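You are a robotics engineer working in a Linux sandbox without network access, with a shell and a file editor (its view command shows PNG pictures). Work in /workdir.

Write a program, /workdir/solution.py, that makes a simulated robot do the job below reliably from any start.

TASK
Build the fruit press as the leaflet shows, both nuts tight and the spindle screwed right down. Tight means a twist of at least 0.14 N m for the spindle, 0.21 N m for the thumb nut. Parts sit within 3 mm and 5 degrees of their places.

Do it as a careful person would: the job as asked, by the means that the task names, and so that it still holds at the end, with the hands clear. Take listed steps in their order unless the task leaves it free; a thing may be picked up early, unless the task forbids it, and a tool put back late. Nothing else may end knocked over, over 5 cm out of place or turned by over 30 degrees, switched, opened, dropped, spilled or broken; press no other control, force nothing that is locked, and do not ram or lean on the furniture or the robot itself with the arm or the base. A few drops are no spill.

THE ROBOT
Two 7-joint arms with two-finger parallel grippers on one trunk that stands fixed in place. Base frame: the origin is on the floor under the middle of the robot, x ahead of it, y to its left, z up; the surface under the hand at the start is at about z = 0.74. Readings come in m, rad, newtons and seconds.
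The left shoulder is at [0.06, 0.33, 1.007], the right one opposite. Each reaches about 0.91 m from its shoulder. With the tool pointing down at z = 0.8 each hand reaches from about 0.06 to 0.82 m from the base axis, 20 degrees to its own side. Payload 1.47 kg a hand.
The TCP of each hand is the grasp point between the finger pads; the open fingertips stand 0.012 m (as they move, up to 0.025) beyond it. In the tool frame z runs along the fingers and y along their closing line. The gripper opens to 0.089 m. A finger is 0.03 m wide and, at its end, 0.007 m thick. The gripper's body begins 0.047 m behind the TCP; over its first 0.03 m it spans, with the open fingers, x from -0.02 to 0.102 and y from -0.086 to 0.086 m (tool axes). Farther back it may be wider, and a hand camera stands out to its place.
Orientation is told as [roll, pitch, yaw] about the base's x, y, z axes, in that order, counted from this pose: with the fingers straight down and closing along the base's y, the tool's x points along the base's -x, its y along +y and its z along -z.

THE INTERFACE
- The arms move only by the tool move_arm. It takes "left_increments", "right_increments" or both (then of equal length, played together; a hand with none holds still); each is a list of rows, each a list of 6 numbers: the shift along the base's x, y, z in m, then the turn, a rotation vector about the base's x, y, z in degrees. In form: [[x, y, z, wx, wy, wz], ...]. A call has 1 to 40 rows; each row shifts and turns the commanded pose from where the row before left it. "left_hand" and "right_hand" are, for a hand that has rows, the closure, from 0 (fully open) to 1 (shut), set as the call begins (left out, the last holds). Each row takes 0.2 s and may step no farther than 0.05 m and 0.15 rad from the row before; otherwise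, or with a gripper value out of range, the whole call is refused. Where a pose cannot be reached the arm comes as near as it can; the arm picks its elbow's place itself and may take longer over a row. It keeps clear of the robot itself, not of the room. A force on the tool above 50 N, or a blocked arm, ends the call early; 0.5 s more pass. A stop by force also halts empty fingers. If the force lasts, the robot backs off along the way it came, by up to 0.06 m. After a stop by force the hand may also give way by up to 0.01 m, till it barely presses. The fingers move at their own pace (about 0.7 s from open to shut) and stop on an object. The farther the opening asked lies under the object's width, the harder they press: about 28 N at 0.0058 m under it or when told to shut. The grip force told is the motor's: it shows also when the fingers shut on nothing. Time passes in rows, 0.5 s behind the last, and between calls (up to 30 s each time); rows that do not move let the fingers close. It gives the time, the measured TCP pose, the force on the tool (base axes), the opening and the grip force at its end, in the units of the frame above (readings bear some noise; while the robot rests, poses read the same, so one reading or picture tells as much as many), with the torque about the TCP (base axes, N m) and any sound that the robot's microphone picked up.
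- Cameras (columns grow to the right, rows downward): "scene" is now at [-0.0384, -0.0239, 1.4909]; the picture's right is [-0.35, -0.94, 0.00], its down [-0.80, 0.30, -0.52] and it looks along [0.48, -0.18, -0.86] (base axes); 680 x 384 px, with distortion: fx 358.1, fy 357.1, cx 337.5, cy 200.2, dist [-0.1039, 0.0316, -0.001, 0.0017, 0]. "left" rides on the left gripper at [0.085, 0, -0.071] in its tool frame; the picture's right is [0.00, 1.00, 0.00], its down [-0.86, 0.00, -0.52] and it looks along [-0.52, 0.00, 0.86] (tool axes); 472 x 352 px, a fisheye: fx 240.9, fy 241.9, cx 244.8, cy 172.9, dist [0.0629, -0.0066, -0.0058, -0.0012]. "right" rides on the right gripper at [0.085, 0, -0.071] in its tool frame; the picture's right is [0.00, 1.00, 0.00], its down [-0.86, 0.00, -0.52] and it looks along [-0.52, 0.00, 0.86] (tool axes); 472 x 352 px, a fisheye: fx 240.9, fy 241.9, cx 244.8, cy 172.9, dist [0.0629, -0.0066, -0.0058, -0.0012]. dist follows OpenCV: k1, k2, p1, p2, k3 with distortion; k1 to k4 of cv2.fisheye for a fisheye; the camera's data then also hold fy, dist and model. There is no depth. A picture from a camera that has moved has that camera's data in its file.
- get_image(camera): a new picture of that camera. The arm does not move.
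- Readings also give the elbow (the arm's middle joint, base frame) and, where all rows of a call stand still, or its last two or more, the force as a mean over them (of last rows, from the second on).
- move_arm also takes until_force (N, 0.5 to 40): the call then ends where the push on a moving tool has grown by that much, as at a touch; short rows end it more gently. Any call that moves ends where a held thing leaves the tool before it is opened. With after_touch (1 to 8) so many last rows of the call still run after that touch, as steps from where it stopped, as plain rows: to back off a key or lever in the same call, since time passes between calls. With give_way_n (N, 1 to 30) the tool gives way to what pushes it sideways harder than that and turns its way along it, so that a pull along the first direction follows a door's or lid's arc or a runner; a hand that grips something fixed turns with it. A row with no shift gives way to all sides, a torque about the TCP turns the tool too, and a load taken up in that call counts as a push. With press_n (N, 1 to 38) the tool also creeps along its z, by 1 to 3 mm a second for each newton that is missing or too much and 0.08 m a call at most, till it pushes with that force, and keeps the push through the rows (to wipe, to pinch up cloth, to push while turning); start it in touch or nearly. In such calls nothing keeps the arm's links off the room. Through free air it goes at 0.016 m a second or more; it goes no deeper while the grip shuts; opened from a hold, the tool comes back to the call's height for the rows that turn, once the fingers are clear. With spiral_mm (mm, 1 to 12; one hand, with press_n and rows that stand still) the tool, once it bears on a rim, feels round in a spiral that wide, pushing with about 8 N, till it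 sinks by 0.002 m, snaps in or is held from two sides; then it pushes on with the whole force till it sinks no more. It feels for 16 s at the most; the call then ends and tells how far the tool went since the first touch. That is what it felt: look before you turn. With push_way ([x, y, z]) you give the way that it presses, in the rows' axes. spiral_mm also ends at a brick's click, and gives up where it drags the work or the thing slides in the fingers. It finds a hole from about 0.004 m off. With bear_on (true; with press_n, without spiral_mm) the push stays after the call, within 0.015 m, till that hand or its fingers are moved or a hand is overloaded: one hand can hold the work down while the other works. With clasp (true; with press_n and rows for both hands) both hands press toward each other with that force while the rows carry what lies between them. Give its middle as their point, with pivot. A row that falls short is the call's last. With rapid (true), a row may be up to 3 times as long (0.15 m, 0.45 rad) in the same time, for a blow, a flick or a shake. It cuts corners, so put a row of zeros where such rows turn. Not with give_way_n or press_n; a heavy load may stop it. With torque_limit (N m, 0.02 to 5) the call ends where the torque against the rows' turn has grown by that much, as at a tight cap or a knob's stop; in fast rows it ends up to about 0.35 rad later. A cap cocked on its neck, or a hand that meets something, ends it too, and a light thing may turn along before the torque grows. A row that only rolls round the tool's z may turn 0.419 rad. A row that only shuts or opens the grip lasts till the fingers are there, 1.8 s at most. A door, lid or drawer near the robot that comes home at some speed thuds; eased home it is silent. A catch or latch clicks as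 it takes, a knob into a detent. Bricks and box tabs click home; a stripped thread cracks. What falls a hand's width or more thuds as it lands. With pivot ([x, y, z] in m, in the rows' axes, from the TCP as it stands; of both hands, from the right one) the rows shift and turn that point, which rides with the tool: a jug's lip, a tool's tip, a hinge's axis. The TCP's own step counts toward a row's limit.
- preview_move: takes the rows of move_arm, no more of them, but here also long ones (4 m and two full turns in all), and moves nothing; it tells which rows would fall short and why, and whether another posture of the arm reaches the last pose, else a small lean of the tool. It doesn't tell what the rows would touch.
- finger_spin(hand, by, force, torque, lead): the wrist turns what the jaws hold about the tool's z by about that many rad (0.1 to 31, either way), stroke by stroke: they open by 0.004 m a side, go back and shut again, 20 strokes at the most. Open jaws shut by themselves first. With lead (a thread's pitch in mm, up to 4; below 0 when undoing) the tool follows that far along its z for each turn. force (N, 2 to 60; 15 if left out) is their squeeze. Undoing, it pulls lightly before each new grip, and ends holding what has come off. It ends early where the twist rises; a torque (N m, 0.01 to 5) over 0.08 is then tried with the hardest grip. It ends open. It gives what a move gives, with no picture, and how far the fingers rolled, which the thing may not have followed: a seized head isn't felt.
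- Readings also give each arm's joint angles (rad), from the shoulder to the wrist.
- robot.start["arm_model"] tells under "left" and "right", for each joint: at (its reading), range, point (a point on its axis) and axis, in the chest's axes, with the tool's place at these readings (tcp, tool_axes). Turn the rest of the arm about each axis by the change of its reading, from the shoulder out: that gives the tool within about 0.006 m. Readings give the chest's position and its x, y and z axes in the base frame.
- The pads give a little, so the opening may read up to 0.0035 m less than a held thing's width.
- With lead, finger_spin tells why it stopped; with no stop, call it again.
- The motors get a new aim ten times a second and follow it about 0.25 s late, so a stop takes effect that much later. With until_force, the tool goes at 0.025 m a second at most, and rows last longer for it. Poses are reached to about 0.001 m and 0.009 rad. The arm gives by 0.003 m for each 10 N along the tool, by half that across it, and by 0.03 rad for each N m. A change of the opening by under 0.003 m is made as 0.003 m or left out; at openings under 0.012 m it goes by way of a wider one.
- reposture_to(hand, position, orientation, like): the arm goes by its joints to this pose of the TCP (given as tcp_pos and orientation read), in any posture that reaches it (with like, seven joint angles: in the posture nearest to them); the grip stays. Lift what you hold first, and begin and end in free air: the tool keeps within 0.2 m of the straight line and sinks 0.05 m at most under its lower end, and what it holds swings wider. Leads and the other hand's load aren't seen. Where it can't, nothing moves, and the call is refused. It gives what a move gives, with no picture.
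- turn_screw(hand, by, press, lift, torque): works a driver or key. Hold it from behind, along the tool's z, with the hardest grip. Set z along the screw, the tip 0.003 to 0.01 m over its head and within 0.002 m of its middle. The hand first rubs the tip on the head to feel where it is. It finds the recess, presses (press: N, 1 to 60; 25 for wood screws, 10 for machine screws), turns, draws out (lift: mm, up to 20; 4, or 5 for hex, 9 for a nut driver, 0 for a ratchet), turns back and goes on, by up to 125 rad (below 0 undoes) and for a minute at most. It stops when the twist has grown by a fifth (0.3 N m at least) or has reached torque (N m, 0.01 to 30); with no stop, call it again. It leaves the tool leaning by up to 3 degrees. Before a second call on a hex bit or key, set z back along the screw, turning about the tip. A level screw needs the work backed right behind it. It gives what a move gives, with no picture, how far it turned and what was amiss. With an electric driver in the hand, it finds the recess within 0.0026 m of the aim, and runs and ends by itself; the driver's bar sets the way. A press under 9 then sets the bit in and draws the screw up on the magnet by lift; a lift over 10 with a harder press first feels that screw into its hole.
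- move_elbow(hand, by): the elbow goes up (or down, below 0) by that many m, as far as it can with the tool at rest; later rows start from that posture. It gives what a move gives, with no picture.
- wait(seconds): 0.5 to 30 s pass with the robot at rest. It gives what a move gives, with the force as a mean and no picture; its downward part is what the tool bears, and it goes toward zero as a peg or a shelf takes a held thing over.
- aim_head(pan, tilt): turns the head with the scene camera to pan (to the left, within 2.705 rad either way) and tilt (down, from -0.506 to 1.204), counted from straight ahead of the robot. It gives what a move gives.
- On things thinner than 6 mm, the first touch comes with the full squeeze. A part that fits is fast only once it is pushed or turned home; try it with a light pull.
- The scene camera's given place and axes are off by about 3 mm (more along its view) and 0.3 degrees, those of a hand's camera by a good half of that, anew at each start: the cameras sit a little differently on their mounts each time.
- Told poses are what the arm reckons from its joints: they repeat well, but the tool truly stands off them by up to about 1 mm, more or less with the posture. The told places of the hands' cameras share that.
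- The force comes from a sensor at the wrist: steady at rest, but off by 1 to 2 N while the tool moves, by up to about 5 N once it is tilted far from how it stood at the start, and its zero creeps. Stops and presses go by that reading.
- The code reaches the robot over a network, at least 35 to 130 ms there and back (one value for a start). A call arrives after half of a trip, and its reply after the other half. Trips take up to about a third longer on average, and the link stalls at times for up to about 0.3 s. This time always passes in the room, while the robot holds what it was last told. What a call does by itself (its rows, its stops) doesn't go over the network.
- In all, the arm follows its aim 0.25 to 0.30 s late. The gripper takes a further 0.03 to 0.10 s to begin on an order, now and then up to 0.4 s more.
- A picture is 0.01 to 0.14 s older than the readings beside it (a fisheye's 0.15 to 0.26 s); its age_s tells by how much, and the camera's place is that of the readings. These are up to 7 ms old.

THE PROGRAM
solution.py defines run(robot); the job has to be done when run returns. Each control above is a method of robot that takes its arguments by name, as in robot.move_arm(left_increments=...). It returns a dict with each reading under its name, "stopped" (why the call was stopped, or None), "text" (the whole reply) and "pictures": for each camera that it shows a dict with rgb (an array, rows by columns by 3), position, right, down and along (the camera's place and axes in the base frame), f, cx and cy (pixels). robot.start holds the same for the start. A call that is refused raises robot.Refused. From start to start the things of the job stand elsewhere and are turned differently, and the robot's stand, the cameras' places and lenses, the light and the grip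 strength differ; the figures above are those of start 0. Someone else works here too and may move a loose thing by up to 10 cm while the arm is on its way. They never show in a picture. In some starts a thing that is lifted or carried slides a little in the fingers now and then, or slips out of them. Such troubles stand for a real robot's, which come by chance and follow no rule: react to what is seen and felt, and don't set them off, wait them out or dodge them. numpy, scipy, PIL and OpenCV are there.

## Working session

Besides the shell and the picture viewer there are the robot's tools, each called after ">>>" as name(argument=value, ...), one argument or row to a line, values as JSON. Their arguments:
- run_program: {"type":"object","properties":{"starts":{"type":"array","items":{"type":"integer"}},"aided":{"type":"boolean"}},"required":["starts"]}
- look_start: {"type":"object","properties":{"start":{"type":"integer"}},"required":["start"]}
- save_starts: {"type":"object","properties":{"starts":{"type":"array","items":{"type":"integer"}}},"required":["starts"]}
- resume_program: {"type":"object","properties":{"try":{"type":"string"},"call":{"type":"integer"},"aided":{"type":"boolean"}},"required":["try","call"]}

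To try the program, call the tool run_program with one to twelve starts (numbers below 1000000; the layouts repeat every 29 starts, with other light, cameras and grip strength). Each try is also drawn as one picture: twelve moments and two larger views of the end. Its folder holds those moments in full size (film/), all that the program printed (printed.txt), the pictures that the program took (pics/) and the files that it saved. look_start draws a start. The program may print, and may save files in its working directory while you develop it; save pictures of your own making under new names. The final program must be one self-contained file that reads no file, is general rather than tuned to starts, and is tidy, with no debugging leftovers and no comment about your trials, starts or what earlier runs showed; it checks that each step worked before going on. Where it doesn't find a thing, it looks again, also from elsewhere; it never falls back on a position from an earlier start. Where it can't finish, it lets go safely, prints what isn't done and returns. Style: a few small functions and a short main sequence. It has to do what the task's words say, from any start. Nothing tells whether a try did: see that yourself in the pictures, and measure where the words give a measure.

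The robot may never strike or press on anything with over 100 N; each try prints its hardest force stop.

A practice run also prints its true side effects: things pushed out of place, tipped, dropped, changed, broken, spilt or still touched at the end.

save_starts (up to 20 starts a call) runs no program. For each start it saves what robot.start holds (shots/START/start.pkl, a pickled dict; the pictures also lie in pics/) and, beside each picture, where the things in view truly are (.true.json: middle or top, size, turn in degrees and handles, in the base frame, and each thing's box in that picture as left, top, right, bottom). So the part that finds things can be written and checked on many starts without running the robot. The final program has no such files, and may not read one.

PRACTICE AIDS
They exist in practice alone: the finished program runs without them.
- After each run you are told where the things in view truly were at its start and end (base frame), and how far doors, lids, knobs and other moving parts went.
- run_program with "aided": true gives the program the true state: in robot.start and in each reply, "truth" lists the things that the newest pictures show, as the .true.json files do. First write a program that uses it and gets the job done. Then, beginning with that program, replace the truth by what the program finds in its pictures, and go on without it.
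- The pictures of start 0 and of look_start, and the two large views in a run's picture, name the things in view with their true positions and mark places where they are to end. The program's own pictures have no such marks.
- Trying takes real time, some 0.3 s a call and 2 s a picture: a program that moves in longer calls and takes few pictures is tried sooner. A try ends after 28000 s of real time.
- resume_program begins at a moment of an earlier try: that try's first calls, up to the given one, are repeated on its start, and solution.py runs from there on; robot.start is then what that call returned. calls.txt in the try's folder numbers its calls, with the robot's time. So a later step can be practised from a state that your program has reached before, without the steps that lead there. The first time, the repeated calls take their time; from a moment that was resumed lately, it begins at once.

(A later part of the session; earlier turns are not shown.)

```bash
cd /workdir; cat src/hand.py src/plan.py
```

```text
# ---------------------------------------------------------------- the hands

FULL_OPENING = 88.8 * MM
FULL_STRETCH = 0.637
DOWN = frame(turn=(0, 180, 0))
STILL = [0.0] * 6


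def aimed(at, bearing=0.0, lean=0.0):
    """A tool pose, fingers down, its camera side toward a bearing and leaning to that side."""
    return frame(at, (0, 0, bearing + 180)) @ frame(turn=(0, -lean, 0)) @ DOWN


def backed(pose, distance):
    return pose @ frame((0, 0, -distance))


def tilt_of(pose):
    return np.degrees(np.arccos(np.clip(-pose[2, 2], -1, 1)))


def finger_reach(opening):
    """How far the fingertips stand beyond the TCP."""
    return np.sqrt(0.055 ** 2 - (opening / 2 - 0.009) ** 2) - 0.030


@functools.cache
def gripper(opening):
    """The shape of the gripper in the tool frame."""
    half, tip = opening / MM / 2, finger_reach(opening) / MM
    solids = [Solid((40, 110), (-65, -46)), Solid((56, 124), (-95, -65)), Solid((74, 110), (-150, -95)),
              Solid(84, (-250, -150)), Solid((30, 36), (-135, -88), (-45, 0, 0)),
              Solid((32, 30), (-95, -62), (86, 0, 0)), Solid((50, 14), (-125, -95), (55, 0, 0))]
    for width, thickness, start, end in ((30, 7, 40, 0), (18, 14.5, 36, 6), (28, 19, 48, 36),
                                         (22, 27, 55, 48), (22, 43, 85, 55)):
        solids += both(lambda s: Solid((width, thickness), (tip - start, tip - end), (0, s * (half + thickness / 2), 0)))
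    return Shape(*solids)


class Hand:
    """One arm with its gripper and camera. `latest` holds the robot's newest readings."""

    def __init__(self, robot, side, latest):
        self.robot, self.side, self.latest = robot, side, latest
        self.sign = 1 if side == "left" else -1
        self.shoulder = np.array([0.06, self.sign * 0.33, 1.007])
        self.mount = self.base = self.held = None

    def call(self, control, **arguments):
        reply = getattr(self.robot, control)(**arguments)
        self.latest.update(reply)
        return reply

    def read(self, name):
        return np.array(self.latest[f"{self.side}_{name}"])

    @property
    def pose(self):
        turn = Rotation.from_euler("xyz", self.read("orientation")).as_rotvec(degrees=True)
        return frame(self.read("tcp_pos"), turn) @ DOWN

    def wrist(self, pose):
        """For a tool pose: how far the arm stretches, and how far its last joint turns."""
        way = (0, 0, -0.247) - apply(inverse(pose), self.shoulder)
        return np.hypot(way[2], np.hypot(way[0], way[1]) - 0.076), bearing_of(way)

    def contorted(self):
        joints = self.read("joint angles")
        return abs(joints[2]) > 0.7 or abs(joints[6]) > 2.7

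    def within_reach(self, pose):
        """The pose, drawn toward the shoulder as far as the arm's length demands."""
        inward = (self.shoulder - apply(pose, (0, 0, -0.247))) * (1, 1, 0)
        for _ in range(4):
            pose = frame(inward / np.linalg.norm(inward) * max(0, self.wrist(pose)[0] - FULL_STRETCH)) @ pose
        return pose

    def split(self, pose):
        """A pose as radius and heading from the shoulder, height, swing from the vertical and twist."""
        axis, way = np.cross((0, 0, -1), pose[:3, 2]), pose[:3, 3] - self.shoulder
        swing = axis / (np.linalg.norm(axis) + 1e-12) * tilt_of(pose)
        natural = bearing_of(apply(pose, (0, 0, -0.247)) - self.shoulder) + self.wrist(pose)[1]
        twist = natural + wrapped(bearing_of((frame(turn=-swing) @ pose)[:3, 0]) - natural)
        return np.r_[np.hypot(*way[:2]), bearing_of(way), pose[2, 3], swing, twist]

    def rows(self, poses, step, turn):
        """The increments that lead from where the tool is through the poses, in arcs about the shoulder."""
        path = [self.pose]
        for pose in poses:
            start, end = self.split(path[-1]), self.split(pose)
            change = np.abs(end - start)
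            length = np.linalg.norm(change[:3] * (1, np.radians(max(start[0], end[0])), 1))
            count = int(max(length / step, (np.linalg.norm(change[3:6]) + change[6]) / turn)) + 1
            for state in np.linspace(start, end, count + 1)[1:]:
                at = self.shoulder * (1, 1, 0) + around(*state[:3])
                path.append(self.within_reach(frame(at, state[3:6]) @ aimed((0, 0, 0), state[6])))
        return [[*map(float, b[:3, 3] - a[:3, 3]), *map(float, turn_of(b @ inverse(a)))] for a, b in zip(path, path[1:])]

    def play(self, rows, opening=None, **options):
        """Run rows. Returns why they were stopped, if they were."""
        if opening is not None:
            options[f"{self.side}_hand"] = float(np.clip(1 - opening / FULL_OPENING, 0, 1))
        for first in range(0, len(rows), 40):
            reply = self.call("move_arm", **{f"{self.side}_increments": rows[first:first + 40]}, **options)
            if any("out of reach" in key for key in reply):
                raise Trouble(f"the {self.side} arm fell short")
            if reply["stopped"]:
                return reply["stopped"]
        return None

    def move(self, *poses, pace=1.0, opening=None):
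        """Move through free air and come to rest."""
        stopped = self.play(self.rows(poses, 0.048 * pace, 8.4 * pace) + [STILL], opening, rapid=pace > 1)
        if stopped:
            raise Trouble(stopped)

    def line_up(self, pose, points):
        """Move to a pose so closely that points, which ride with the tool there, are in their places."""
        for _ in range(4):
            self.move(pose)
            if np.abs(apply(self.pose @ inverse(pose), points) - points)[..., :2].max() < 0.3 * MM:
                return

    def creep(self, pose, force, step=5 * MM):
        """Move slowly till a touch. Returns how far short of the pose that was."""
        self.play(self.rows([pose], step, 2), until_force=force)
        return apart(self.pose, pose)

    def feel_in(self):
        """Press down and feel round in a spiral for the hole."""
        self.play([STILL] * 2, press_n=9, spiral_mm=3.5, push_way=[0, 0, -1])

    def grip(self, opening):
        self.play([STILL], opening)
        return float(self.read("grip_width"))

    def reposture(self, pose):
        """Go to a pose with the elbow up and the wrist mid-range."""
        heading, twist = np.radians(self.split(pose)[[1, 6]])
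        with contextlib.suppress(self.robot.Refused):
            self.call("reposture_to", hand=self.side, position=pose[:3, 3].tolist(),
                      orientation=Rotation.from_matrix((pose @ DOWN)[:3, :3]).as_euler("xyz").tolist(),
                      like=[-self.sign * heading, 0, 0, 1.8, 0, 1.0, self.sign * (twist - heading)])

    def look(self):
        picture = self.call("get_image", camera=self.side)["pictures"][self.side]
        mount = np.eye(4) if self.mount is None else self.mount
        return View(picture, mount, [(gripper(round(max(0, self.read("grip_width") - 1.5 * MM), 3)), self.pose)])


# ---------------------------------------------------------------- things and how to hold them

APPROACH = 55 * MM
UPRIGHT = np.eye(4)


@dataclasses.dataclass(eq=False)
class Grip:
    """The tool's pose in a part's frame, the part's width there, and how awkward it is."""
    pose: np.ndarray
    width: float
    cost: float

    @property
    def shut(self):
        return round(self.width, 3)

    @property
    def wide(self):
        return round(self.width + 14 * MM, 3)

    @property
    def loose(self):
        return round(self.width + 5 * MM, 3)


def pinch(width, x, z, lean, bearing=0, cost=0.0):
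    """A grip whose fingers point at (x, 0) and whose lowest corner is at the height z, in mm."""
    tip = np.array([x, 0, z + 15 * abs(np.sin(np.radians(lean)))]) * MM
    return Grip(backed(aimed(tip, bearing, lean), finger_reach(width * MM)), width * MM, cost + (lean / 45) ** 2)


def turned(degrees, grip, out=0):
    """A grip moved out along the part's y, in mm, and then turned about its z."""
    return Grip(yawed(degrees) @ shifted(grip.pose, y=out * MM), grip.width, grip.cost)


def stave_grip(x, z, lean):
    """A grip on a stave's top, the cheaper the more of the pads bears on it."""
    grip = pinch(12, x, z, lean)
    across, _, along = apply(inverse(grip.pose), np.mgrid[-10.5:11, 0:1, 70.5:107].reshape(3, -1).T * MM).T
    grip.cost += 300 / max(1, np.sum((np.abs(across) < 15 * MM) & (along < finger_reach(grip.width))))
    return grip


def flat_grips(width, height, slants, turn, cost):
    """Slanting grips, from (lean, z) pairs, to stand up a part that lies with its axis at a height."""
    return [turned(turn, pinch(width, height - 1.7 - 15 * np.cos(np.radians(lean)), z, -lean, 0, cost)) for lean, z in slants]


LEANS = range(-45, 46, 15)
SLANTS = (35, 80), (45, 80), (55, 80)
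PLATE_GRIPS = [pinch(24, 0, 17, lean) for lean in LEANS]
BLOCK_GRIPS = [pinch(44, -lean / 5, 100, lean) for lean in LEANS]
STAVE_GRIPS = [stave_grip(x - lean / 4.5, z - abs(lean) / 20, lean) for lean in (-15, 0, 15) for x in range(-8, 9, 4) for z in (99, 93, 87)]
STAVE_GRIPS += [turned(90, pinch(22, -lean / 4.5, 87, lean, cost=2)) for lean in (-15, 0, 15)]
STAVE_GRIPS += flat_grips(12, 11, SLANTS, 0, 5) + flat_grips(22, 6, SLANTS, 90, 5)
LUG_GRIPS = [pinch(14, 83 - lean / 10, 1.5, side * lean, 90 - 90 * side, (lean / 20) ** 2) for lean in range(5, 31, 5) for side in (-1, 1)]
RIM_GRIPS = [turned(angle, pinch(18.3, -lean / 4, 9 - abs(lean) / 5, lean, bearing), 57)
             for angle in range(0, 180, 30) for lean in range(-30, 31, 15) for bearing in (0, 180)]
WALL_GRIPS = [turned(angle, pinch(4, -lean / 4, 3, lean, bearing, 3), 64.5)
              for angle in (0, 45, 135) for lean in range(-30, 31, 15) for bearing in (0, 180)]
BAR_GRIPS = [pinch(32, x, 3, lean, cost=abs(x) / 30) for x in (-50, -25, 0, 25, 50) for lean in LEANS]
NUT_GRIPS = [pinch(29.5, 0, 4 - abs(lean) / 20, lean, cost=abs(lean) / 15) for lean in LEANS]
HANDLE_GRIPS = [Grip(frame((x * MM, 0, 57.5 * MM), (90, 0, 0)) @ pinch(13.6, 0, -5 - abs(lean) / 9, lean, bearing).pose, 13.6 * MM, 5 + abs(lean) / 18)
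                for x in (-33, 33) for lean in (-18, 0, 18) for bearing in (0, 180)]
SPINDLE_GRIPS = [pinch(24, 0, 47, 0), *flat_grips(13.5, 9.4, ((55, 8), (64, 11)), 90, 1), *HANDLE_GRIPS]


@dataclasses.dataclass(eq=False)
class Thing:
    """Something on the table. It looks the same turned by `period` degrees about its z, and may rest in several ways."""
    name: str
    shape: Shape
    colour: tuple = None
    period: int = 360
    grips: list = ()
    rests: list = (UPRIGHT,)
    pose: np.ndarray = None

    @property
    def middle(self):
        return frame((self.shape.low + self.shape.high) / 2)

    @property
    def twins(self):
        flips = [UPRIGHT, self.middle @ frame(turn=(180, 0, 0)) @ inverse(self.middle)][:1 + (self.shape is STAVE)]
        return [yawed(angle) @ flip for angle in range(0, 360, self.period) for flip in flips]


@dataclasses.dataclass
class Seat:
    """Poses for a part in the frame of an anchor, and how far it slides down into them."""
    anchor: Thing
    places: list
    depth: float
    threaded: bool = False


class Bench:
    """What is known of the table, and the hands that work at it."""

    def __init__(self, robot):
        latest = dict(robot.start)
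        self.right, self.left = self.hands = [Hand(robot, side, latest) for side in ("right", "left")]
        self.busy, self.mishaps = self.left, []
        self.table = Thing("table", None, pose=UPRIGHT)
        self.leaflet = Thing("leaflet", LEAFLET)
        self.base = Thing("base", BASE, RED, 1)
        self.rack = Thing("rack", RACK, PALE_WOOD, 180)
        self.holder = Thing("holder", HOLDER, PALE_WOOD, 180)
        self.plate = Thing("plate", PLATE, DARK_WOOD, 15, PLATE_GRIPS)
        self.block = Thing("block", BLOCK, STEEL, 15, BLOCK_GRIPS, [UPRIGHT, *LYING_BLOCK])
        self.staves = [Thing("stave", STAVE, PALE_WOOD, 180, STAVE_GRIPS, [UPRIGHT, *LYING_STAVE]) for _ in POCKETS]
        self.black_hoop = Thing("black hoop", BLACK_HOOP, BLACK, 180, LUG_GRIPS + WALL_GRIPS)
        self.red_hoop = Thing("red hoop", RED_HOOP, RED, 180, RIM_GRIPS)
        self.bar = Thing("crossbar", BAR, RED, 180, BAR_GRIPS)
        self.nuts = [Thing("thumb nut", NUT, BRASS, 15, NUT_GRIPS) for _ in range(2)]
        self.spindle = Thing("spindle", SPINDLE, STEEL + HANDLE, 180, SPINDLE_GRIPS, [shifted(UPRIGHT, z=4 * MM), *LYING_SPINDLE])
        self.things = [self.leaflet, self.base, self.rack, *self.staves, self.black_hoop, self.red_hoop, self.bar,
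                       self.block, self.plate, self.holder, *self.nuts, self.spindle]

    @property
    def area(self):
        """The corners of the part of the table that the parts lie on."""
        return self.base.pose[:2, 3] + [(-0.24, -0.7), (0.42, 0.55)]

    def bodies(self, *but):
        return [(thing.shape, thing.pose) for thing in self.things if thing.pose is not None and thing not in but]

    def racked(self):
        """The staves that stand in the rack."""
        return [stave for stave in self.staves if stave.pose is not None
                and any(apart(stave.pose, self.rack.pose @ pocket) < 5 * MM for pocket in POCKETS)]

    def looks(self, thing):
        """The shape to look for, which for the rack includes its staves, and the bodies that may hide it."""
        if thing is not self.rack:
            return thing.shape, self.bodies(thing)
        places = [inverse(thing.pose) @ stave.pose for stave in self.racked()] if thing.pose is not None else POCKETS
        staves = [Solid(*sizes, place[:3, 3] / MM) for place in places for sizes in STAVE_SIZES]
        return Shape(*RACK.solids, *staves), self.bodies(thing, *self.racked())

    def put(self, thing, pose):
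        """Note a thing's pose. The rack's staves go with it."""
        if thing is self.rack:
            for stave, pocket in zip(self.staves, POCKETS) if thing.pose is None else ():
                stave.pose = pose @ pocket
            for stave in self.racked() if thing.pose is not None else ():
                stave.pose = pose @ inverse(thing.pose) @ stave.pose
        thing.pose = pose

    def free_spots(self, thing):
        """Points on the table with room for a thing, the nearest to the press first."""
        spots = table_grid(*self.base.pose[:2, 3] + [(-0.13, -0.45), (0.16, 0.33)], 0.04).reshape(-1, 3)
        taken = np.vstack([apply(pose, shape.points) for shape, pose in self.bodies(thing)])
        room = np.linalg.norm(spots[:, None, :2] - taken[:, :2], axis=-1).min(1) - thing.shape.high[0]
        return sorted(spots[room > min(0.045, 0.8 * room.max())], key=lambda spot: np.linalg.norm(spot - self.base.pose[:3, 3]))

    def stopovers(self, thing):
        """Seats where a thing can be put down for a new grip."""
        if thing.shape is STAVE:
            empty = [pocket for pocket in POCKETS if all(apart(stave.pose, self.rack.pose @ pocket) > 5 * MM for stave in self.racked())]
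            empty.sort(key=lambda pocket: apart(self.rack.pose @ pocket, self.base.pose))
            yield from (Seat(self.rack, [pocket], 11 * MM) for pocket in empty[:6])
        rest, turn = (LYING_SPINDLE[0], 360) if thing is self.spindle else (UPRIGHT, thing.period)
        for spot, yaw in itertools.product(self.free_spots(thing)[:18:3], range(0, turn, 45)):
            yield Seat(self.table, [frame(spot, (0, 0, yaw)) @ rest], 0)

    def room(self, tool, opening, *but):
        """How far the gripper stays from the table and from all things but the named ones."""
        shape = gripper(opening)
        return min(gap(shape, tool, self.bodies(*but)), 8 * (apply(tool, shape.points)[:, 2].min() - TABLE_Z))

    def sky(self, tool, load=None):
        """The pose above a tool's at which it and its load, a (thing, grip pose) pair, pass over everything."""
        low = apply(tool, gripper(0.02).points)[:, 2].min()
        if load:
            low = min(low, apply(tool @ inverse(load[1]), load[0].shape.points)[:, 2].min())
        high = max(TABLE_Z + 0.214, *(pose[2, 3] + shape.high[2] for shape, pose in self.bodies(self.leaflet, load and load[0])), 0)
        return shifted(tool, z=max(0, high + 15 * MM - low))


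# ---------------------------------------------------------------- choosing a way

@dataclasses.dataclass
class Plan:
    hand: Hand
    thing: Thing
    grip: Grip
    pick: np.ndarray
    lift: list
    seat: Seat
    place: np.ndarray

    @property
    def goal(self):
        return self.seat.anchor.pose @ self.place


def strain(hand, tool):
    """How awkward a tool pose is for an arm. Infinite where it cannot take it."""
    stretch, twist = hand.wrist(tool)
    spread = np.linalg.norm((apply(tool, (0, 0, -0.247)) - hand.shoulder)[:2])
    beside = np.linalg.norm((apply(tool, [(0.09, 0, -0.08), (0, 0, -0.2)]) - hand.shoulder * (1, -1, 1))[:, :2], axis=1).min()
    if not 0.125 < stretch < FULL_STRETCH + 0.5 * MM or abs(twist) > 155 or spread < 0.19 or beside < 0.225 or tilt_of(tool) > 65:
        return np.inf
    return (twist / 180) ** 4 + (tilt_of(tool) / 90) ** 2 + max(0, stretch - 0.6) * 10 + max(0, 0.24 - stretch) * 10


def way_up(bench, hand, tool, load, aside=(0, 0)):
    """The poses from a tool's up to its sky, or None if the gripper or its load would touch something."""
    thing, grip = load
    rise, path = bench.sky(tool, (thing, grip.pose))[2, 3] - tool[2, 3], []
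    for height in [*(z for z in np.cumsum(np.arange(4, 60, 5)) * MM if z < rise), rise]:
        pose = hand.within_reach(shifted(tool, *aside, height))
        allowed = min(3 * MM, np.linalg.norm((pose - tool)[:2, 3]) - 1.5 * MM)
        if gap(thing.shape, pose @ inverse(grip.pose), bench.bodies(thing)) < allowed or bench.room(pose, grip.loose, thing) < -0.5 * MM:
            return None
        path.append(pose)
    return path


def crowding(room):
    return np.inf if room < -0.5 * MM else 3 * max(0, 1 - room / (10 * MM)) ** 2


def choose(bench, things, seat):
    """The easiest way to bring one of the things into a seat, or None."""

    @functools.cache
    def picking(hand, thing, grip, twin):
        tool = thing.pose @ twins[twin] @ grip.pose
        room = min(bench.room(tool, grip.shut, thing), *(bench.room(backed(tool, back), grip.wide, thing) for back in (0, 0.02, APPROACH)))
        asides = [(0, 0)] + [around(size, angle)[:2] for size in (0.025, 0.05) for angle in range(0, 360, 45)]
        if crowding(room) < np.inf and gap(gripper(grip.wide), tool, [(thing.shape, thing.pose)]) > 0.5 * MM:
            for aside in asides if thing is bench.bar else asides[:1]:
                if lift := way_up(bench, hand, tool, (thing, grip), aside):
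                    return crowding(room), tool, lift
        return np.inf, None, None

    @functools.cache
    def placing(hand, grip, place):
        tool = seat.anchor.pose @ places[place] @ grip.pose
        cost = crowding(min(bench.room(tool, opening, things[0]) for opening in (grip.shut, grip.loose)))
        return cost if cost < np.inf and way_up(bench, hand, tool, (things[0], grip)) else np.inf

    twins, options = things[0].twins, []
    places = [place @ twin for place in seat.places for twin in twins]
    for hand, grip in itertools.product(bench.hands, things[0].grips):
        ends = [(strain(hand, seat.anchor.pose @ place @ grip.pose), number) for number, place in enumerate(places)]
        ends = [end for end in ends if end[0] < np.inf]
        for thing, twin in itertools.product(things, range(len(twins))) if ends else ():
            start = grip.cost + 0.8 * (hand is not bench.busy) + strain(hand, thing.pose @ twins[twin] @ grip.pose)
            start += 0.6 * sum(bench.mishaps.count(choice) for choice in (hand, grip))
            start -= 6 * np.linalg.norm(thing.pose[:3, 3] - bench.right.shoulder)
            options += [(start + end, hand, grip, thing, twin, place) for end, place in ends if start < np.inf]
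    least, best = np.inf, None
    for cost, hand, grip, thing, twin, place in sorted(options, key=lambda option: option[0]):
        if cost < least and cost + placing(hand, grip, place) < least:
            extra, tool, lift = picking(hand, thing, grip, twin)
            if cost + placing(hand, grip, place) + extra < least:
                least, best = cost + placing(hand, grip, place) + extra, Plan(hand, thing, grip, tool, lift, seat, places[place])
    return best


def detour(bench, things, seat):
    """A way to put one of the things down where it can be taken again and brought into a seat, or None."""
    stand_in = dataclasses.replace(things[0])
    for stop in bench.stopovers(things[0]):
        if plan := choose(bench, things, stop):
            stand_in.pose = plan.goal
            if choose(bench, [stand_in], seat):
                return plan
    return None
```

```bash
cd /workdir; cat src/look.py src/steps.py src/main.py
```

```text
# ---------------------------------------------------------------- looking about

STATIONS = (0.36, 45), (0.60, 42), (0.56, 8), (0.56, -26), (0.34, -38), (0.30, 2)


def rise(bench, hand, load=None, height=0.0):
    """The poses that take a hand straight up, above everything and to a height."""
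    foot = hand.pose
    heights = np.linspace(0, max(bench.sky(foot, load)[2, 3], height) - foot[2, 3], 5)[1:]
    return [shifted(foot, z=z) for z in heights if z > MM]


def travel(bench, hand, pose, load=None, opening=None):
    """Up, across above everything, and down to a pose."""
    if hand is not bench.busy:
        park(bench)
    height = max(bench.sky(end, load)[2, 3] for end in (hand.pose, pose))
    if not load and (hand is not bench.busy or hand.contorted()):
        height += 0.05
        hand.move(*rise(bench, hand, height=height))
        hand.reposture(hand.within_reach(shifted(pose, z=height - pose[2, 3])))
    bench.busy = hand
    down = [hand.within_reach(shifted(pose, z=z)) for z in np.linspace(height - pose[2, 3], 0, 4)]
    hand.move(*rise(bench, hand, load, height), *down, pace=1 if load else 1.5, opening=opening)


def park(bench):
    hand = bench.busy
    with contextlib.suppress(Trouble):
        hand.move(*rise(bench, hand, height=bench.sky(hand.pose)[2, 3] + 0.05))
    hand.reposture(aimed((0.24, hand.sign * 0.68, 1.1), hand.sign * 60))


def look_at(bench, hand, target, turn=0, lean=-18):
    """A view of a point from above everything, turned and leaning as far as the arm allows."""
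    for share in (1, 0.7, 0.4, 0):
        tool = aimed((0, 0, 0), bearing_of(target - hand.shoulder) + share * turn, share * lean)
        sight, camera = apply(tool, (-0.31, 0, 0.95)), apply(tool, (0.085, 0, -0.071))
        height = bench.sky(tool)[2, 3] + 0.01
        pose = hand.within_reach(frame(target - camera + sight * (height + camera[2] - target[2]) / sight[2]) @ tool)
        if strain(hand, pose) < np.inf:
            travel(bench, hand, pose, opening=FULL_OPENING)
            break
    return hand.look()


def look_around(bench, hand, target):
    return [look_at(bench, hand, target, turn, lean) for turn, lean in ((0, -25), (-80, 0), (80, 0))]


def sweep(bench, turn=0):
    hand, views = bench.right, []
    for radius, heading in STATIONS:
        pose = aimed(hand.shoulder * (1, 1, 0) + around(radius, heading, 1.07), heading + turn, -18)
        travel(bench, hand, pose, opening=FULL_OPENING)
        views.append(hand.look())
    return views


def calibrate(bench, hand):
    """Learn how the hand's camera truly sits, and where the base stands as this arm reckons it."""
    base = bench.base
    views = [look_at(bench, hand, apply(base.pose, (0, 0, 0.05)), turn, lean)
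             for turn, lean in ((0, -18), (-85, -10), (-85, -35), (0, 10), (85, -35), (85, -10))]
    pose = shifted(base.pose, z=TABLE_Z - base.pose[2, 3])
    for _ in range(2):
        mount, guess = views[0].mount, pose
        values, match = adjust(views, BASE, lambda view, v: (nudged(guess, v, guess), view.told @ nudged(mount, v[6:], np.eye(4))),
                               (5, 5, 0.7, 0, 0, 2, 2, 2, 3, 0.3, 0.3, 0.3), bench.bodies(base), np.zeros(12), (6, 4, 3, 2, 1.5, 1.5))
        pose, hand.mount = nudged(guess, values, guess), nudged(mount, values[6:], np.eye(4))
        for view in views:
            view.mount = hand.mount
    log("calibrated", hand.side, match, hand.mount[:3, 3] / MM, turn_of(hand.mount), pose[:3, 3], turn_of(pose))
    base.pose = hand.base = pose


def refit(bench, thing, views, pose, spread):
    """Fit a resting thing from a guess of its pose, with a spread along and about the robot's axes."""
    shape, others = bench.looks(thing)
    return fit(views, shape, pose, others, spread, inverse(pose) @ frame((pose @ thing.middle)[:3, 3]), reaches=(6, 4, 3, 2, 1.5, 1.5))


def sightings(bench, thing, views, low, high):
    """Where a thing seems to be within an area, as (score, pose) pairs, the likeliest first."""
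    (shape, others), found = bench.looks(thing), []
    for rest in thing.rests:
        upright = rest is UPRIGHT
        extent = np.abs(apply(rest, shape.points)[:, :2]).max()
        yaws = [0] if upright and thing.period < 90 else np.arange(0, thing.period if upright else 360, np.degrees(5 * MM / extent))
        for score, guess in search(views, shape, thing.colour, rest, yaws, low, high, others, count=2):
            pose, match = refit(bench, thing, views, guess, (3, 3, 0, 0, 0, 3 * (len(yaws) > 1)) if upright else (3, 3, 2, 3, 3, 3))
            found.append((min(score, 1) + match, pose, score, match))
    found.sort(key=lambda sighting: -sighting[0])
    log("found", thing.name, *(f"{s:.2f}+{m:.2f} {(p @ thing.middle)[:3, 3] * 1000} t{180 - tilt_of(p):.0f}" for _, p, s, m in found[:2]))
    return [sighting[:2] for sighting in found]


def survey(bench):
    views = sweep(bench)
    bench.leaflet.pose = leaflet_foot(views, (0.45, -0.92), (1.3, 0.5))
    bench.base.pose = sightings(bench, bench.base, views, (0.25, -0.6), (0.75, 0.2))[0][1]
    calibrate(bench, bench.right)
    for view in views:
        view.mount = bench.right.mount
    for thing in bench.things[2:]:
        if thing not in bench.staves:
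            bench.put(thing, sightings(bench, thing, views, *bench.area)[0][1])


def locate(bench, thing, near):
    """Find a thing, first near a point and then anywhere on the table."""

    def hints():
        yield near
        for turn in (0, 70):
            yield from ((pose @ thing.middle)[:3, 3] for _, pose in sightings(bench, thing, sweep(bench, turn), *bench.area)[:3])

    for hint in hints():
        hand = bench.right
        reach = 0.12 + thing.shape.radius
        views = [look_at(bench, hand, hint)]
        score, pose = sightings(bench, thing, views, hint - reach, hint + reach)[0]
        if score < 1.3 or tilt_of(pose) < 179.9 or np.linalg.norm((pose[:3, 3] - hint)[:2]) > 0.03:
            views += look_around(bench, hand, pose[:3, 3] if score > 1 else hint)
            score, pose = sightings(bench, thing, views, hint - reach, hint + reach)[0]
        if score > 1:
            return bench.put(thing, pose)
    raise Trouble(f"the {thing.name} is nowhere to be seen")


# ---------------------------------------------------------------- picking and placing

PROBES = [(0, 0), (0, 0), *(around(1.5 * MM, angle)[:2] for angle in (0, 180, 90, 270))]


def hover(bench, plan):
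    """Look at the thing from just above. Returns how it has shifted from where the plan expects it."""
    hand, thing, planned = plan.hand, plan.thing, plan.thing.pose
    seen, lying = bench.rack if thing in bench.racked() else thing, tilt_of(planned) < 170
    views = [look_at(bench, hand, (planned @ thing.middle)[:3, 3])] if lying else []
    travel(bench, hand, backed(plan.pick, APPROACH), opening=plan.grip.wide)
    pose, match = refit(bench, seen, [*views, hand.look()], seen.pose, (2, 2, 1, 1, 1, 1.5) if lying else (3, 3, 0, 0, 0, 1.5 * (thing.period > 90)))
    log("hover", seen.name, match, (pose - seen.pose)[:3, 3] / MM, turn_of(pose @ inverse(seen.pose)))
    if match < (0.33 if bench.mishaps else 0.45):
        raise Trouble(f"the {seen.name} is not where it was")
    bench.put(seen, pose)
    return thing.pose @ inverse(planned)


def close_on(hand, tool, grip):
    """Feel the last way to a pose and close the fingers on what should be there."""
    hand.line_up(backed(tool, 28 * MM), tool[:3, 3])
    short = hand.creep(tool, 4)
    width = hand.grip(0) if short < 3 * MM else 0
    log("gripped", short / MM, width / MM, hand.read("contact_force"))
    if not -3 * MM < width - grip.width < 2 * MM:
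        hand.grip(grip.wide)
        hand.move(backed(tool, APPROACH), pace=0.5)
        raise Trouble("the grip has failed")


def take(bench, plan):
    """Grip a thing and lift it."""
    hand = plan.hand
    if hand.mount is None:
        calibrate(bench, hand)
    bench.base.pose = hand.base
    change = hover(bench, plan)
    close_on(hand, change @ plan.pick, plan.grip)
    hand.held, plan.thing.pose = plan.grip.pose, None
    hand.move(*(change @ pose for pose in plan.lift[:1] + plan.lift[3::3] + plan.lift[-1:]), pace=0.6)


def in_hand(hand, thing):
    """Measure how a thing sits in the fingers, from the edges that stay when the hand moves.
    Returns the views taken, or none if they do not show it."""
    views, here = [hand.look()], hand.pose
    for turn in (-40, 40):
        hand.move(shifted(here, *around(0.035, bearing_of(hand.shoulder - here[:3, 3]) + turn + 180 * (hand.wrist(here)[0] < 0.3))))
        views.append(hand.look())
    overlay = copy.copy(views[0])
    overlay.images = [view.image for view in views]
    pads = frame(apply(hand.held, (0, 0, 0.015)), (0, 0, bearing_of(hand.held[:3, 1]) - 90))
    slips = [(0, 0, z, 0, pitch, 0) for z in (0, -2.5, -5) for pitch in (0, -2, 2, -4.5, 4.5, -8, 8)]
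    pose, match = fit([overlay], thing.shape, here @ inverse(hand.held), (), (1, 0.5, 2, 1, 2, 1), pads, slips)
    change = hand.held @ inverse(here) @ pose
    log("in hand", thing.name, match, "foot", change[:3, 3] / MM, turn_of(change), true_gap(hand, thing, pose, here))
    if match < 0.42:
        return []
    hand.held = inverse(pose) @ here
    return views


def lower(hand, thing, place, seat):
    """Lower the held thing through the mouth of its seat till it bears. Tells whether it got home."""
    home, depth = place @ hand.held, seat.depth
    corners = apply(shifted(place, z=depth + 4 * MM), np.multiply([thing.shape.low, thing.shape.high], (1, 1, 0)))
    hand.line_up(shifted(home, z=depth + 4 * MM), corners)
    hand.creep(shifted(home, z=depth - 8 * MM), 3, 1.5 * MM)
    log("mouth", (hand.pose - home)[:3, 3] / MM - (0, 0, depth / MM), turn_of(hand.pose @ inverse(home)), hand.read("contact_force"))
    if seat.threaded or thing.shape is BAR and (hand.pose - home)[2, 3] > depth - 5 * MM:
        hand.feel_in()
        log("felt", (hand.pose - home)[:3, 3] / MM, hand.read("contact_force"), hand.latest["stopped"], extras(hand.latest))
    if seat.threaded:
        short = hand.creep(shifted(hand.pose, z=8 * MM), 6, 2 * MM)
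        log("pulled", short / MM, hand.read("contact_force"), hand.latest["stopped"])
        return short > 3 * MM
    if depth and (hand.pose - home)[2, 3] < depth - 5 * MM:
        hand.creep(shifted(hand.pose, z=(home - hand.pose)[2, 3] - 4 * MM), 8, 3 * MM)
    log("touch", (hand.pose - home)[:3, 3] / MM, hand.read("contact_force"), hand.read("grip_width") / MM)
    return (hand.pose - home)[2, 3] < 5 * MM


def enter(bench, plan):
    """Bring the held thing into its seat."""
    hand, thing, anchor = plan.hand, plan.thing, plan.seat.anchor
    for probe in PROBES:
        travel(bench, hand, bench.sky(plan.goal @ hand.held, (thing, hand.held)), (thing, hand.held))
        if not (views := in_hand(hand, thing)):
            continue
        above, place = shifted(plan.goal @ hand.held, z=plan.seat.depth + 9 * MM), plan.goal
        travel(bench, hand, shifted(above, z=15 * MM), (thing, hand.held))
        if hand.creep(above, 4) > 4 * MM:
            continue
        if anchor is not bench.table:
            views.append(hand.look())
            for view in views:
                view.blockers.append((thing.shape, view.tool @ inverse(hand.held)))
            shape, others = bench.looks(anchor)
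            seen, match = fit(views, shape, anchor.pose, others, (1, 1, 0.5, 0, 0, 0.1))
            log("anchor", match, (seen - anchor.pose)[:3, 3] / MM, turn_of(seen @ inverse(anchor.pose)))
            place = seen @ plan.place @ frame((*probe, 0))
        if lower(hand, thing, place, plan.seat):
            return
    raise Trouble(f"the {thing.name} does not go in")


def let_go(bench, plan):
    hand = plan.hand
    hand.held = None
    hand.grip(plan.grip.loose)
    hand.move(backed(hand.pose, 0.04) if plan.thing is bench.spindle else shifted(hand.pose, z=0.04), pace=0.6)


def inspect(bench, hand, thing):
    """Measure a thing where it was left: from where the hand is and, if in doubt, from all round."""
    views, turns = [hand.look()], (0, -6, 6, -12, 12, -18, 18) if thing is bench.spindle else (0,)
    for doubt in (False, True):
        views += look_around(bench, hand, (thing.pose @ thing.middle)[:3, 3]) if doubt else []
        pose, match = fit(views, thing.shape, thing.pose, bench.bodies(thing), (1.5, 1.5, 3, 1, 1, 2), thing.middle,
                          [(0, 0, 0, 0, 0, turn) for turn in turns])
        log("sits", thing.name, match, (pose - thing.pose)[:3, 3] / MM, turn_of(pose @ inverse(thing.pose)))
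        if match > 0.45:
            return pose
    raise Trouble(f"the {thing.name} is not as it was left")


def put(bench, plan):
    """Bring the held thing home, let go and see that it sits there."""
    enter(bench, plan)
    let_go(bench, plan)
    plan.thing.pose = plan.goal
    pose = inspect(bench, plan.hand, plan.thing)
    if plan.thing is bench.spindle:
        plan.thing.pose = plan.goal @ yawed(turn_of(inverse(plan.goal) @ pose)[2])


def lies_at(bench, thing, pose):
    """Look for a thing at a pose, or somewhat higher or lower, and note it if it is there."""
    views = look_around(bench, bench.right, (pose @ thing.middle)[:3, 3])
    found, match = fit(views, thing.shape, pose, bench.bodies(thing), (1.5, 1.5, 3, 1, 1, 2), thing.middle,
                       [(0, 0, z, 0, 0, 0) for z in sorted(range(-20, 21, 4), key=abs)])
    log("lies at", thing.name, match, (found - pose)[:3, 3] / MM, turn_of(found @ inverse(pose)))
    if match > 0.5:
        thing.pose = found
    return match > 0.5


def recover(bench, plan):
    """After a mishap: put down what is still held, and find the thing again."""
    hand, thing = plan.hand, plan.thing
    if hand.held is not None and hand.read("grip_width") > plan.grip.width / 2:
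        spot = frame(bench.free_spots(thing)[0]) @ yawed(bearing_of(plan.goal[:3, 0])) @ hand.held
        travel(bench, hand, bench.sky(spot, (thing, hand.held)), (thing, hand.held))
        hand.creep(shifted(spot, z=-3 * MM), 6)
        let_go(bench, plan)
    hand.held = None
    if thing in bench.racked():
        return locate(bench, bench.rack, bench.rack.pose[:3, 3])
    near = hand.pose[:3, 3] * (1, 1, 0) + (0, 0, TABLE_Z) if thing.pose is None else thing.pose[:3, 3]
    thing.pose = None
    for pose in (plan.goal, plan.pick @ inverse(plan.grip.pose)):
        if np.linalg.norm((pose[:3, 3] - near)[:2]) < 0.03 + thing.shape.radius and lies_at(bench, thing, pose):
            return None
    return locate(bench, thing, near)


def install(bench, things, seat):
    """Bring one of the things into a seat. Returns which."""
    bench.mishaps, failed = [], None
    for _ in range(10):
        if failed:
            recover(bench, failed)
        plan, failed = choose(bench, things, seat) or detour(bench, things, seat), None
        if plan is None:
            raise Trouble(f"there is no way to grip the {things[0].name}")
        log("PLAN", plan.thing.name, plan.seat.anchor.name, plan.place[:3, 3] / MM, desc(plan))
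        try:
            take(bench, plan)
            put(bench, plan)
            if plan.seat is seat:
                return plan.thing
        except Trouble as trouble:
            print(f"{plan.thing.name}: {trouble}")
            bench.mishaps, failed = [*bench.mishaps, plan.hand, plan.grip], plan
    raise Trouble(f"the {things[0].name} could not be put in its place")


# ---------------------------------------------------------------- screwing

def tighten(bench, thing, grip, pitch, stroke, torque, height):
    """Screw a nut or the spindle down from above until it is tight at its height over the base."""
    hand = bench.right
    thing.pose, match = fit(look_around(bench, hand, (thing.pose @ thing.middle)[:3, 3]), thing.shape, thing.pose, bench.bodies(thing),
                            (1, 1, 2, 0, 0, 5 * (thing.period > 90)), thing.middle)
    axis = thing.pose[:2, 3]
    log("axis", match, apply(inverse(bench.base.pose), thing.pose[:3, 3]) / MM)
    for _ in range(16):
        tool = min((thing.pose @ twin @ grip.pose for twin in thing.twins), key=lambda pose: abs(hand.wrist(pose)[1] - 55))
        if np.linalg.norm((tool - hand.pose)[:2, 3]) > 5 * MM or hand.contorted():
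            travel(bench, hand, backed(tool, 28 * MM), opening=grip.wide)
        close_on(hand, tool, grip)
        by = stroke or np.radians(hand.wrist(tool)[1] + 125)
        reply = hand.call("finger_spin", hand=hand.side, by=by, lead=pitch / MM, torque=torque, force=20)
        left = hand.pose @ inverse(grip.pose)
        thing.pose = frame((*axis, left[2, 3]), (0, 0, bearing_of(left[:3, 0])))
        log("spun", by, hand.wrist(hand.pose)[1], (thing.pose[2, 3] - TABLE_Z) / MM, reply["stopped"], extras(reply))
        hand.move(backed(hand.pose, 28 * MM), opening=grip.wide)
        seen = inspect(bench, hand, thing)
        thing.pose = frame((*axis, seen[2, 3]), (0, 0, bearing_of(seen[:3, 0])))
        if reply["stopped"] and (seen - bench.base.pose)[2, 3] < height + 4 * MM:
            return
    raise Trouble(f"the {thing.name} does not get tight")


# ---------------------------------------------------------------- the job

def on_base(bench, z, depth, at=(0, 0), yaws=(0,), threaded=False):
    return Seat(bench.base, [frame(np.multiply((*at, z), MM), (0, 0, yaw)) for yaw in yaws], depth * MM, threaded)


def mount(bench, thing, seat):
    locate(bench, thing, thing.pose[:3, 3])
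    install(bench, [thing], seat)
    save(bench, thing.name.replace(" ", "_"))


def mount_staves(bench):
    """The slots by the posts take a stave held by its edges, so two end staves are freed first."""
    loose = list(bench.staves)
    locate(bench, bench.rack, bench.rack.pose[:3, 3])
    for angle in (0, 30, 90, 270, 60, 330, 300, 120, 150, 180, 210, 240):
        choice = loose if angle > 30 else [stave for stave in loose if bench.staves.index(stave) in (2, 3, 8, 9)]
        loose.remove(install(bench, choice, on_base(bench, 34, 16, around(55, angle)[:2], [angle + 90])))
    save(bench, "staves")


def mount_nut(bench, nut, side):
    mount(bench, nut, on_base(bench, 208, 6, (0, side * 100), threaded=True))
    tighten(bench, nut, NUT_GRIPS[3], 1.5 * MM, 30, 0.3, 199 * MM)


def mount_spindle(bench):
    mount(bench, bench.spindle, on_base(bench, 198, 2, yaws=range(0, 180, 20), threaded=True))
    tighten(bench, bench.spindle, SPINDLE_GRIPS[0], 4 * MM, None, 0.21, 181 * MM)


def run(robot):
    bench = Bench(robot)
    survey(bench)
    save(bench, "survey")
    mount(bench, bench.plate, on_base(bench, 34, 16))
    mount(bench, bench.block, on_base(bench, 48, 28))
    mount_staves(bench)
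    mount(bench, bench.black_hoop, on_base(bench, 50, 94))
    mount(bench, bench.red_hoop, on_base(bench, 126, 18))
    mount(bench, bench.bar, on_base(bench, 184, 30, yaws=[90]))
    mount_nut(bench, bench.nuts[0], -1)
    mount_nut(bench, bench.nuts[1], 1)
    mount_spindle(bench)
    park(bench)
```

```bash
cd /workdir; cat dev/hooks.py dev/tail.py dev/build.sh dev/sm.py dev/off.py dev/fits.py dev/lg.sh; ls runs | tail -30
```

```text
import pickle, sys, time, traceback, os
np.set_printoptions(precision=2, suppress=True, linewidth=200)
DEV = dict(n=0, views=0, clock=0, fits=[])
def print(*a, flush=False):
    with open('log.txt', 'a') as f: f.write(' '.join(map(str, a)) + '\n')
def log(*a):
    def f(x):
        if isinstance(x, (float, np.floating)): return '%.2f' % x
        if isinstance(x, np.ndarray) and x.size == 3 and 0.5 < abs(x[2]) < 1.3 and 0.1 < x[0] < 1.2 and abs(x[2]-0.9)<0.3 and abs(x[1])<1 and a[0] in ('found','calibrated'): return str((x*1000).round(1))
        return str(x)
    print('%4d %5.0fs' % (DEV['n'], DEV['clock']), *map(f, a), flush=True)
def desc(p):
    g=p.grip.pose; tip=apply(g,(0,0,finger_reach(p.grip.width)))*1000
    lean=np.degrees(np.arcsin(-g[2,0]))
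    return '%s x%.0f z%.0f lean%.0f c%.1f tw%.0f/%.0f st%.2f'%(p.hand.side[0],tip[0],tip[2]-15*abs(g[2,0]),lean,p.grip.cost,p.hand.wrist(p.pick)[1],p.hand.wrist(p.goal@g)[1],p.hand.wrist(p.pick)[0])
_call = Hand.call
def call(self, control, **k):
    DEV['n'] += 1
    r = _call(self, control, **k)
    DEV['clock'] = r.get('clock', DEV['clock'])
    with open('trace.txt', 'a') as f:
        s = self.side
        kk = {a: (len(b) if a.endswith('increments') else b) for a, b in k.items() if a not in ('like',)}
        f.write(f"{DEV['n']} {DEV['clock']:.1f} {control} {kk} -> {r.get(s+'_tcp_pos')} O{r.get(s+'_orientation')} F{r.get(s+'_contact_force')} M{r.get(s+'_moment')} w{r.get(s+'_grip_width')} q{r.get(s+'_joint angles')} {r.get('stopped') or ''} {[(a,b) for a,b in r.items() if not a.startswith(('left_','right_','chest','head','clock','text','pictures','stopped','truth'))]}\n")
    return r
Hand.call = call
_look = Hand.look
def look(self):
    v = _look(self); v.n = DEV['n']; v.tool = self.pose
    os.makedirs('v', exist_ok=True)
    pickle.dump(dict(pic=v.lens, mount=v.mount, tool=self.pose, width=float(self.read('grip_width'))), open(f'v/{v.n}.pkl', 'wb'))
    return v
Hand.look = look
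SHAPES = {id(v): k for k, v in list(globals().items()) if isinstance(v, Shape)}
_fit = fit
def fit(views, shape, pose, others=(), *a, **k):
    out = _fit(views, shape, pose, others, *a, **k)
    with open('fits.pkl', 'ab') as f:
        pickle.dump(dict(views=[v.n for v in views], mount=views[0].mount, nimg=len(views[0].images), shape=SHAPES.get(id(shape),'RACK'), guess=pose, pose=out[0], match=out[1], a=a, k=k,
                         others=[(SHAPES.get(id(s)), p) for s, p in others if id(s) in SHAPES]), f)
    return out
def save(bench, tag, **extra):
    pickle.dump(dict(poses=[t.pose for t in bench.things], mounts=[h.mount for h in bench.hands], busy=bench.busy.side, n=DEV['n'], **extra), open(f'state_{tag}.pkl', 'wb'))
    log('SAVED', tag)
def restore(bench, path):
    s = pickle.load(open('/workdir/runs/' + path, 'rb'))
    for t, p in zip(bench.things, s['poses']): t.pose = p
    for h, m in zip(bench.hands, s['mounts']): h.mount = m
    bench.busy = getattr(bench, s['busy']); DEV['n'] = s['n']
    return s
def extras(r): return [l for l in r['text'].split('\n') if not l.startswith(('left_','chest','head','clock','right_el','right_joint a','right_tcp','right_ori','right_mean','right_grip','right_cont','right joints'))]


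def true_gap(hand, thing, pose, here):
    mid = (hand.pose @ inverse(here) @ pose @ thing.middle)[:3, 3]
    t = [t for t in hand.latest.get('truth') or [] if thing.name.split()[-1] in t['name']]
    if not t: return ''
    t = min(t, key=lambda t: np.linalg.norm(t['centre'] - mid))
    return 'TRUE %s tilt %s/%.1f' % (pose[:3, :3].T @ (t['centre'] - mid) * 1000, t.get('tilt'), 180 - tilt_of(pose))


_run = run
def run(robot):
    try: _run(robot)
    except BaseException as e:
        print(traceback.format_exc()); sys.stdout.write('CRASH %r\n' % e)
cd /workdir; cat src/geometry.py src/parts.py src/vision.py src/search.py src/hand.py src/plan.py src/look.py src/steps.py dev/hooks.py ${1:-src/main.py} dev/tail.py > solution.py; python -c "import ast;ast.parse(open('solution.py').read())"
"""compact summary of runs: one line per PLAN; full detail only where something is odd"""
import sys,re,glob
def nums(s): return [float(x) for x in re.findall(r'-?\d+\.?\d*',s)]
for pat in sys.argv[1:]:
  for d in sorted(glob.glob('/workdir/runs/'+pat)):
    try: L=[re.sub(r' +',' ',l.rstrip()).replace('[ ','[').replace(' ]',']') for l in open(d+'/log.txt')]
    except FileNotFoundError: print(d,'no log'); continue
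    groups=[[]]
    for l in L:
        if ' PLAN ' in l: groups.append([])
        groups[-1].append(l)
    print('==',d.split('/')[-1],len(groups)-1,'plans; last:',L[-1][:100])
    ok=[]
    for g in groups[1:]:
        odd=sum(' in hand ' in l for l in g)!=1 or any(not re.match(r' ?\d+ \d+s ',l) for l in g) or any('felt again' in l for l in g)
        for l in g:
            m=re.search(r's (hover|in hand|sits) [a-z ]+ (\d\.\d\d)',l)
            if m and float(m[2])<0.45: odd=True
        if odd:
            if ok: print('  ok:',' '.join(ok)); ok=[]
            out=[l for l in g if not re.search(' (SAVED|mouth|gripped) ',l)]
            if not any(not re.match(r' ?\d+ \d+s ',l) for l in g):
                k=[i for i,l in enumerate(out) if ' axis ' in l]
                if k and not any(re.search(r'sits [a-z ]+ 0\.([0-3]|4[0-4])',l) for l in out[k[0]:]): out=out[:k[0]]
            tb=[i for i,l in enumerate(out) if l.startswith('Traceback')]
            if tb: out=out[:tb[0]]+['TB '+' > '.join(re.findall(r', in (\w+)',' '.join(out[tb[0]:])))]+[l for l in out[tb[0]:] if l][-1:]
            for l in (out if len(out)<16 else out[:10]+["..."]+out[-4:]): print('   ',re.sub(r"\['right_moment[^]]*\]',|stopped in row . \((right|left) hand\):|; the commanded.*| TRUE.*|'the right tool.*",'',l)[:130])
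        else:
            m=re.search(r'PLAN ([a-z ]+) (base|table|rack) .*\] (\w)',g[0]); ok.append(m[1].split()[-1][:3]+('L' if m[3]=='l' else '')+('' if m[2]=='base' else '>'+m[2][0]))
    if ok: print('  ok:',' '.join(ok))
import sys; sys.path.insert(0,'/workdir')
import solution as S
from solution import *
import builtins, glob
print=builtins.print
S.print=lambda *a,**k: builtins.print(*a)
class R: start={}
def bench_of(path):
    b=Bench(R); restore(b,path); return b
def sim(b,things,seat,verbose=True):
    out=[]
    for _ in range(3):
        t=time.time(); p=choose(b,things,seat) or detour(b,things,seat)
        if p is None: return None,out+['NONE']
        out.append(desc(p)+' w%.0f'%(p.grip.width*1000)+(' ->%s %s'%(p.seat.anchor.name,p.goal[:2,3]) if p.seat is not seat else '')+' %.1fs'%(time.time()-t)); p.thing.pose=p.goal; b.busy=p.hand
        if p.seat is seat: return p.thing,out
        things=[p.thing]
def whole(b,only=None):
    def one(things,seat,tag):
        th,out=sim(b,things,seat)
        if th is None: things[0].pose=seat.anchor.pose@seat.places[0]
        if only is None or len(out)>1 or th is None or things[0].name in only: print('  ',things[0].name,tag,' || '.join(out))
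        return th or things[0]
    one([b.plate],on_base(b,34,16),''); one([b.block],on_base(b,48,28),'')
    loose=list(b.staves)
    for a in (0, 30, 90, 270, 60, 330, 300, 120, 150, 180, 210, 240):
        ch=loose if a>30 else [s for s in loose if b.staves.index(s) in (2,3,8,9)]
        loose.remove(one(ch,on_base(b,34,16,around(55,a)[:2],[a+90]),a))
    one([b.black_hoop],on_base(b,50,94),''); one([b.red_hoop],on_base(b,126,18),''); one([b.bar],on_base(b,184,30,yaws=[90]),'')
    one([b.nuts[0]],on_base(b,208,6,(0,-100)),''); one([b.nuts[1]],on_base(b,208,6,(0,100)),'')
    one([b.spindle],on_base(b,198,2,yaws=range(0,180,20)),'')
if __name__=='__main__':
    for r in sys.argv[2:]:
        print(r); whole(bench_of(r+'/state_survey.pkl'),None if sys.argv[1]=='all' else sys.argv[1].split(','))
"""usage: fits.py run cols size sel...   sel = view numbers (all fits of that view) ; rN = raw view"""
import sys; sys.path.insert(0,'/workdir/dev')
from common import *
def rundir(r): return sorted(glob.glob(f'/workdir/runs/{r}*'))[0]
def getview(run,n,mount=None):
    d=pickle.load(open(f'{rundir(run)}/v/{n}.pkl','rb')); v=View(d['pic'],d['mount'] if mount is None else mount,[(gripper(round(d['width'],3)),d['tool'])]); v.tool=d['tool']; v.n=n; v.width=d['width']; return v
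def fits(run):
    out=[]
    with open(f'{rundir(run)}/fits.pkl','rb') as f:
        while True:
            try: out.append(pickle.load(f))
            except EOFError: return out
def others(f): return [(globals()[s],p) for s,p in f['others']]
if __name__=='__main__':
    run,cols,size=sys.argv[1],int(sys.argv[2]),int(sys.argv[3]); ims=[]; F=fits(run)
    for a in sys.argv[4:]:
        if a[0]=='r':
            a,_,box=a.partition(':'); box=list(map(int,box.split(','))) if box else None
            ims.append(draw(getview(run,int(a[1:])),[],size=size,name=a,box=box)); continue
        for f in F:
            if f['views']==[int(a)]:
                ims.append(draw(getview(run,int(a),f['mount']),[(globals()[f['shape']],f['pose'])],others(f),size=size,name=f"{a} {f['shape']} {f['match']:.2f}",step=3*MM))
    mont(ims,cols)
#!/bin/sh
# lg.sh run from-pattern [max]
sed -n "/$2/,/Traceback/p" /workdir/runs/$1/log.txt | sed -E "s/ +/ /g; s/\['right_moment[^]]*\]',//; s/stopped in row . \((right|left) hand\)://; s/; the commanded pose is now the measured one//g; s/'stopped: .*//; s/\[ /[/g; s/ \]/]/g" | cut -c1-${4:-150} | head -${3:-60}; tail -2 /workdir/runs/$1/log.txt | cut -c1-150
019_start1
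019_start2
019_start3
020_start3
020_start4
020_start5
020_start6
021_start1
022_start1
022_start3
022_start4
022_start5
022_start7
022_start8
023_start1
023_start2
023_start5
023_start6
024_start10
024_start11
024_start12
024_start13
024_start14
024_start15
024_start16
024_start17
024_start18
024_start19
024_start20
024_start9
```

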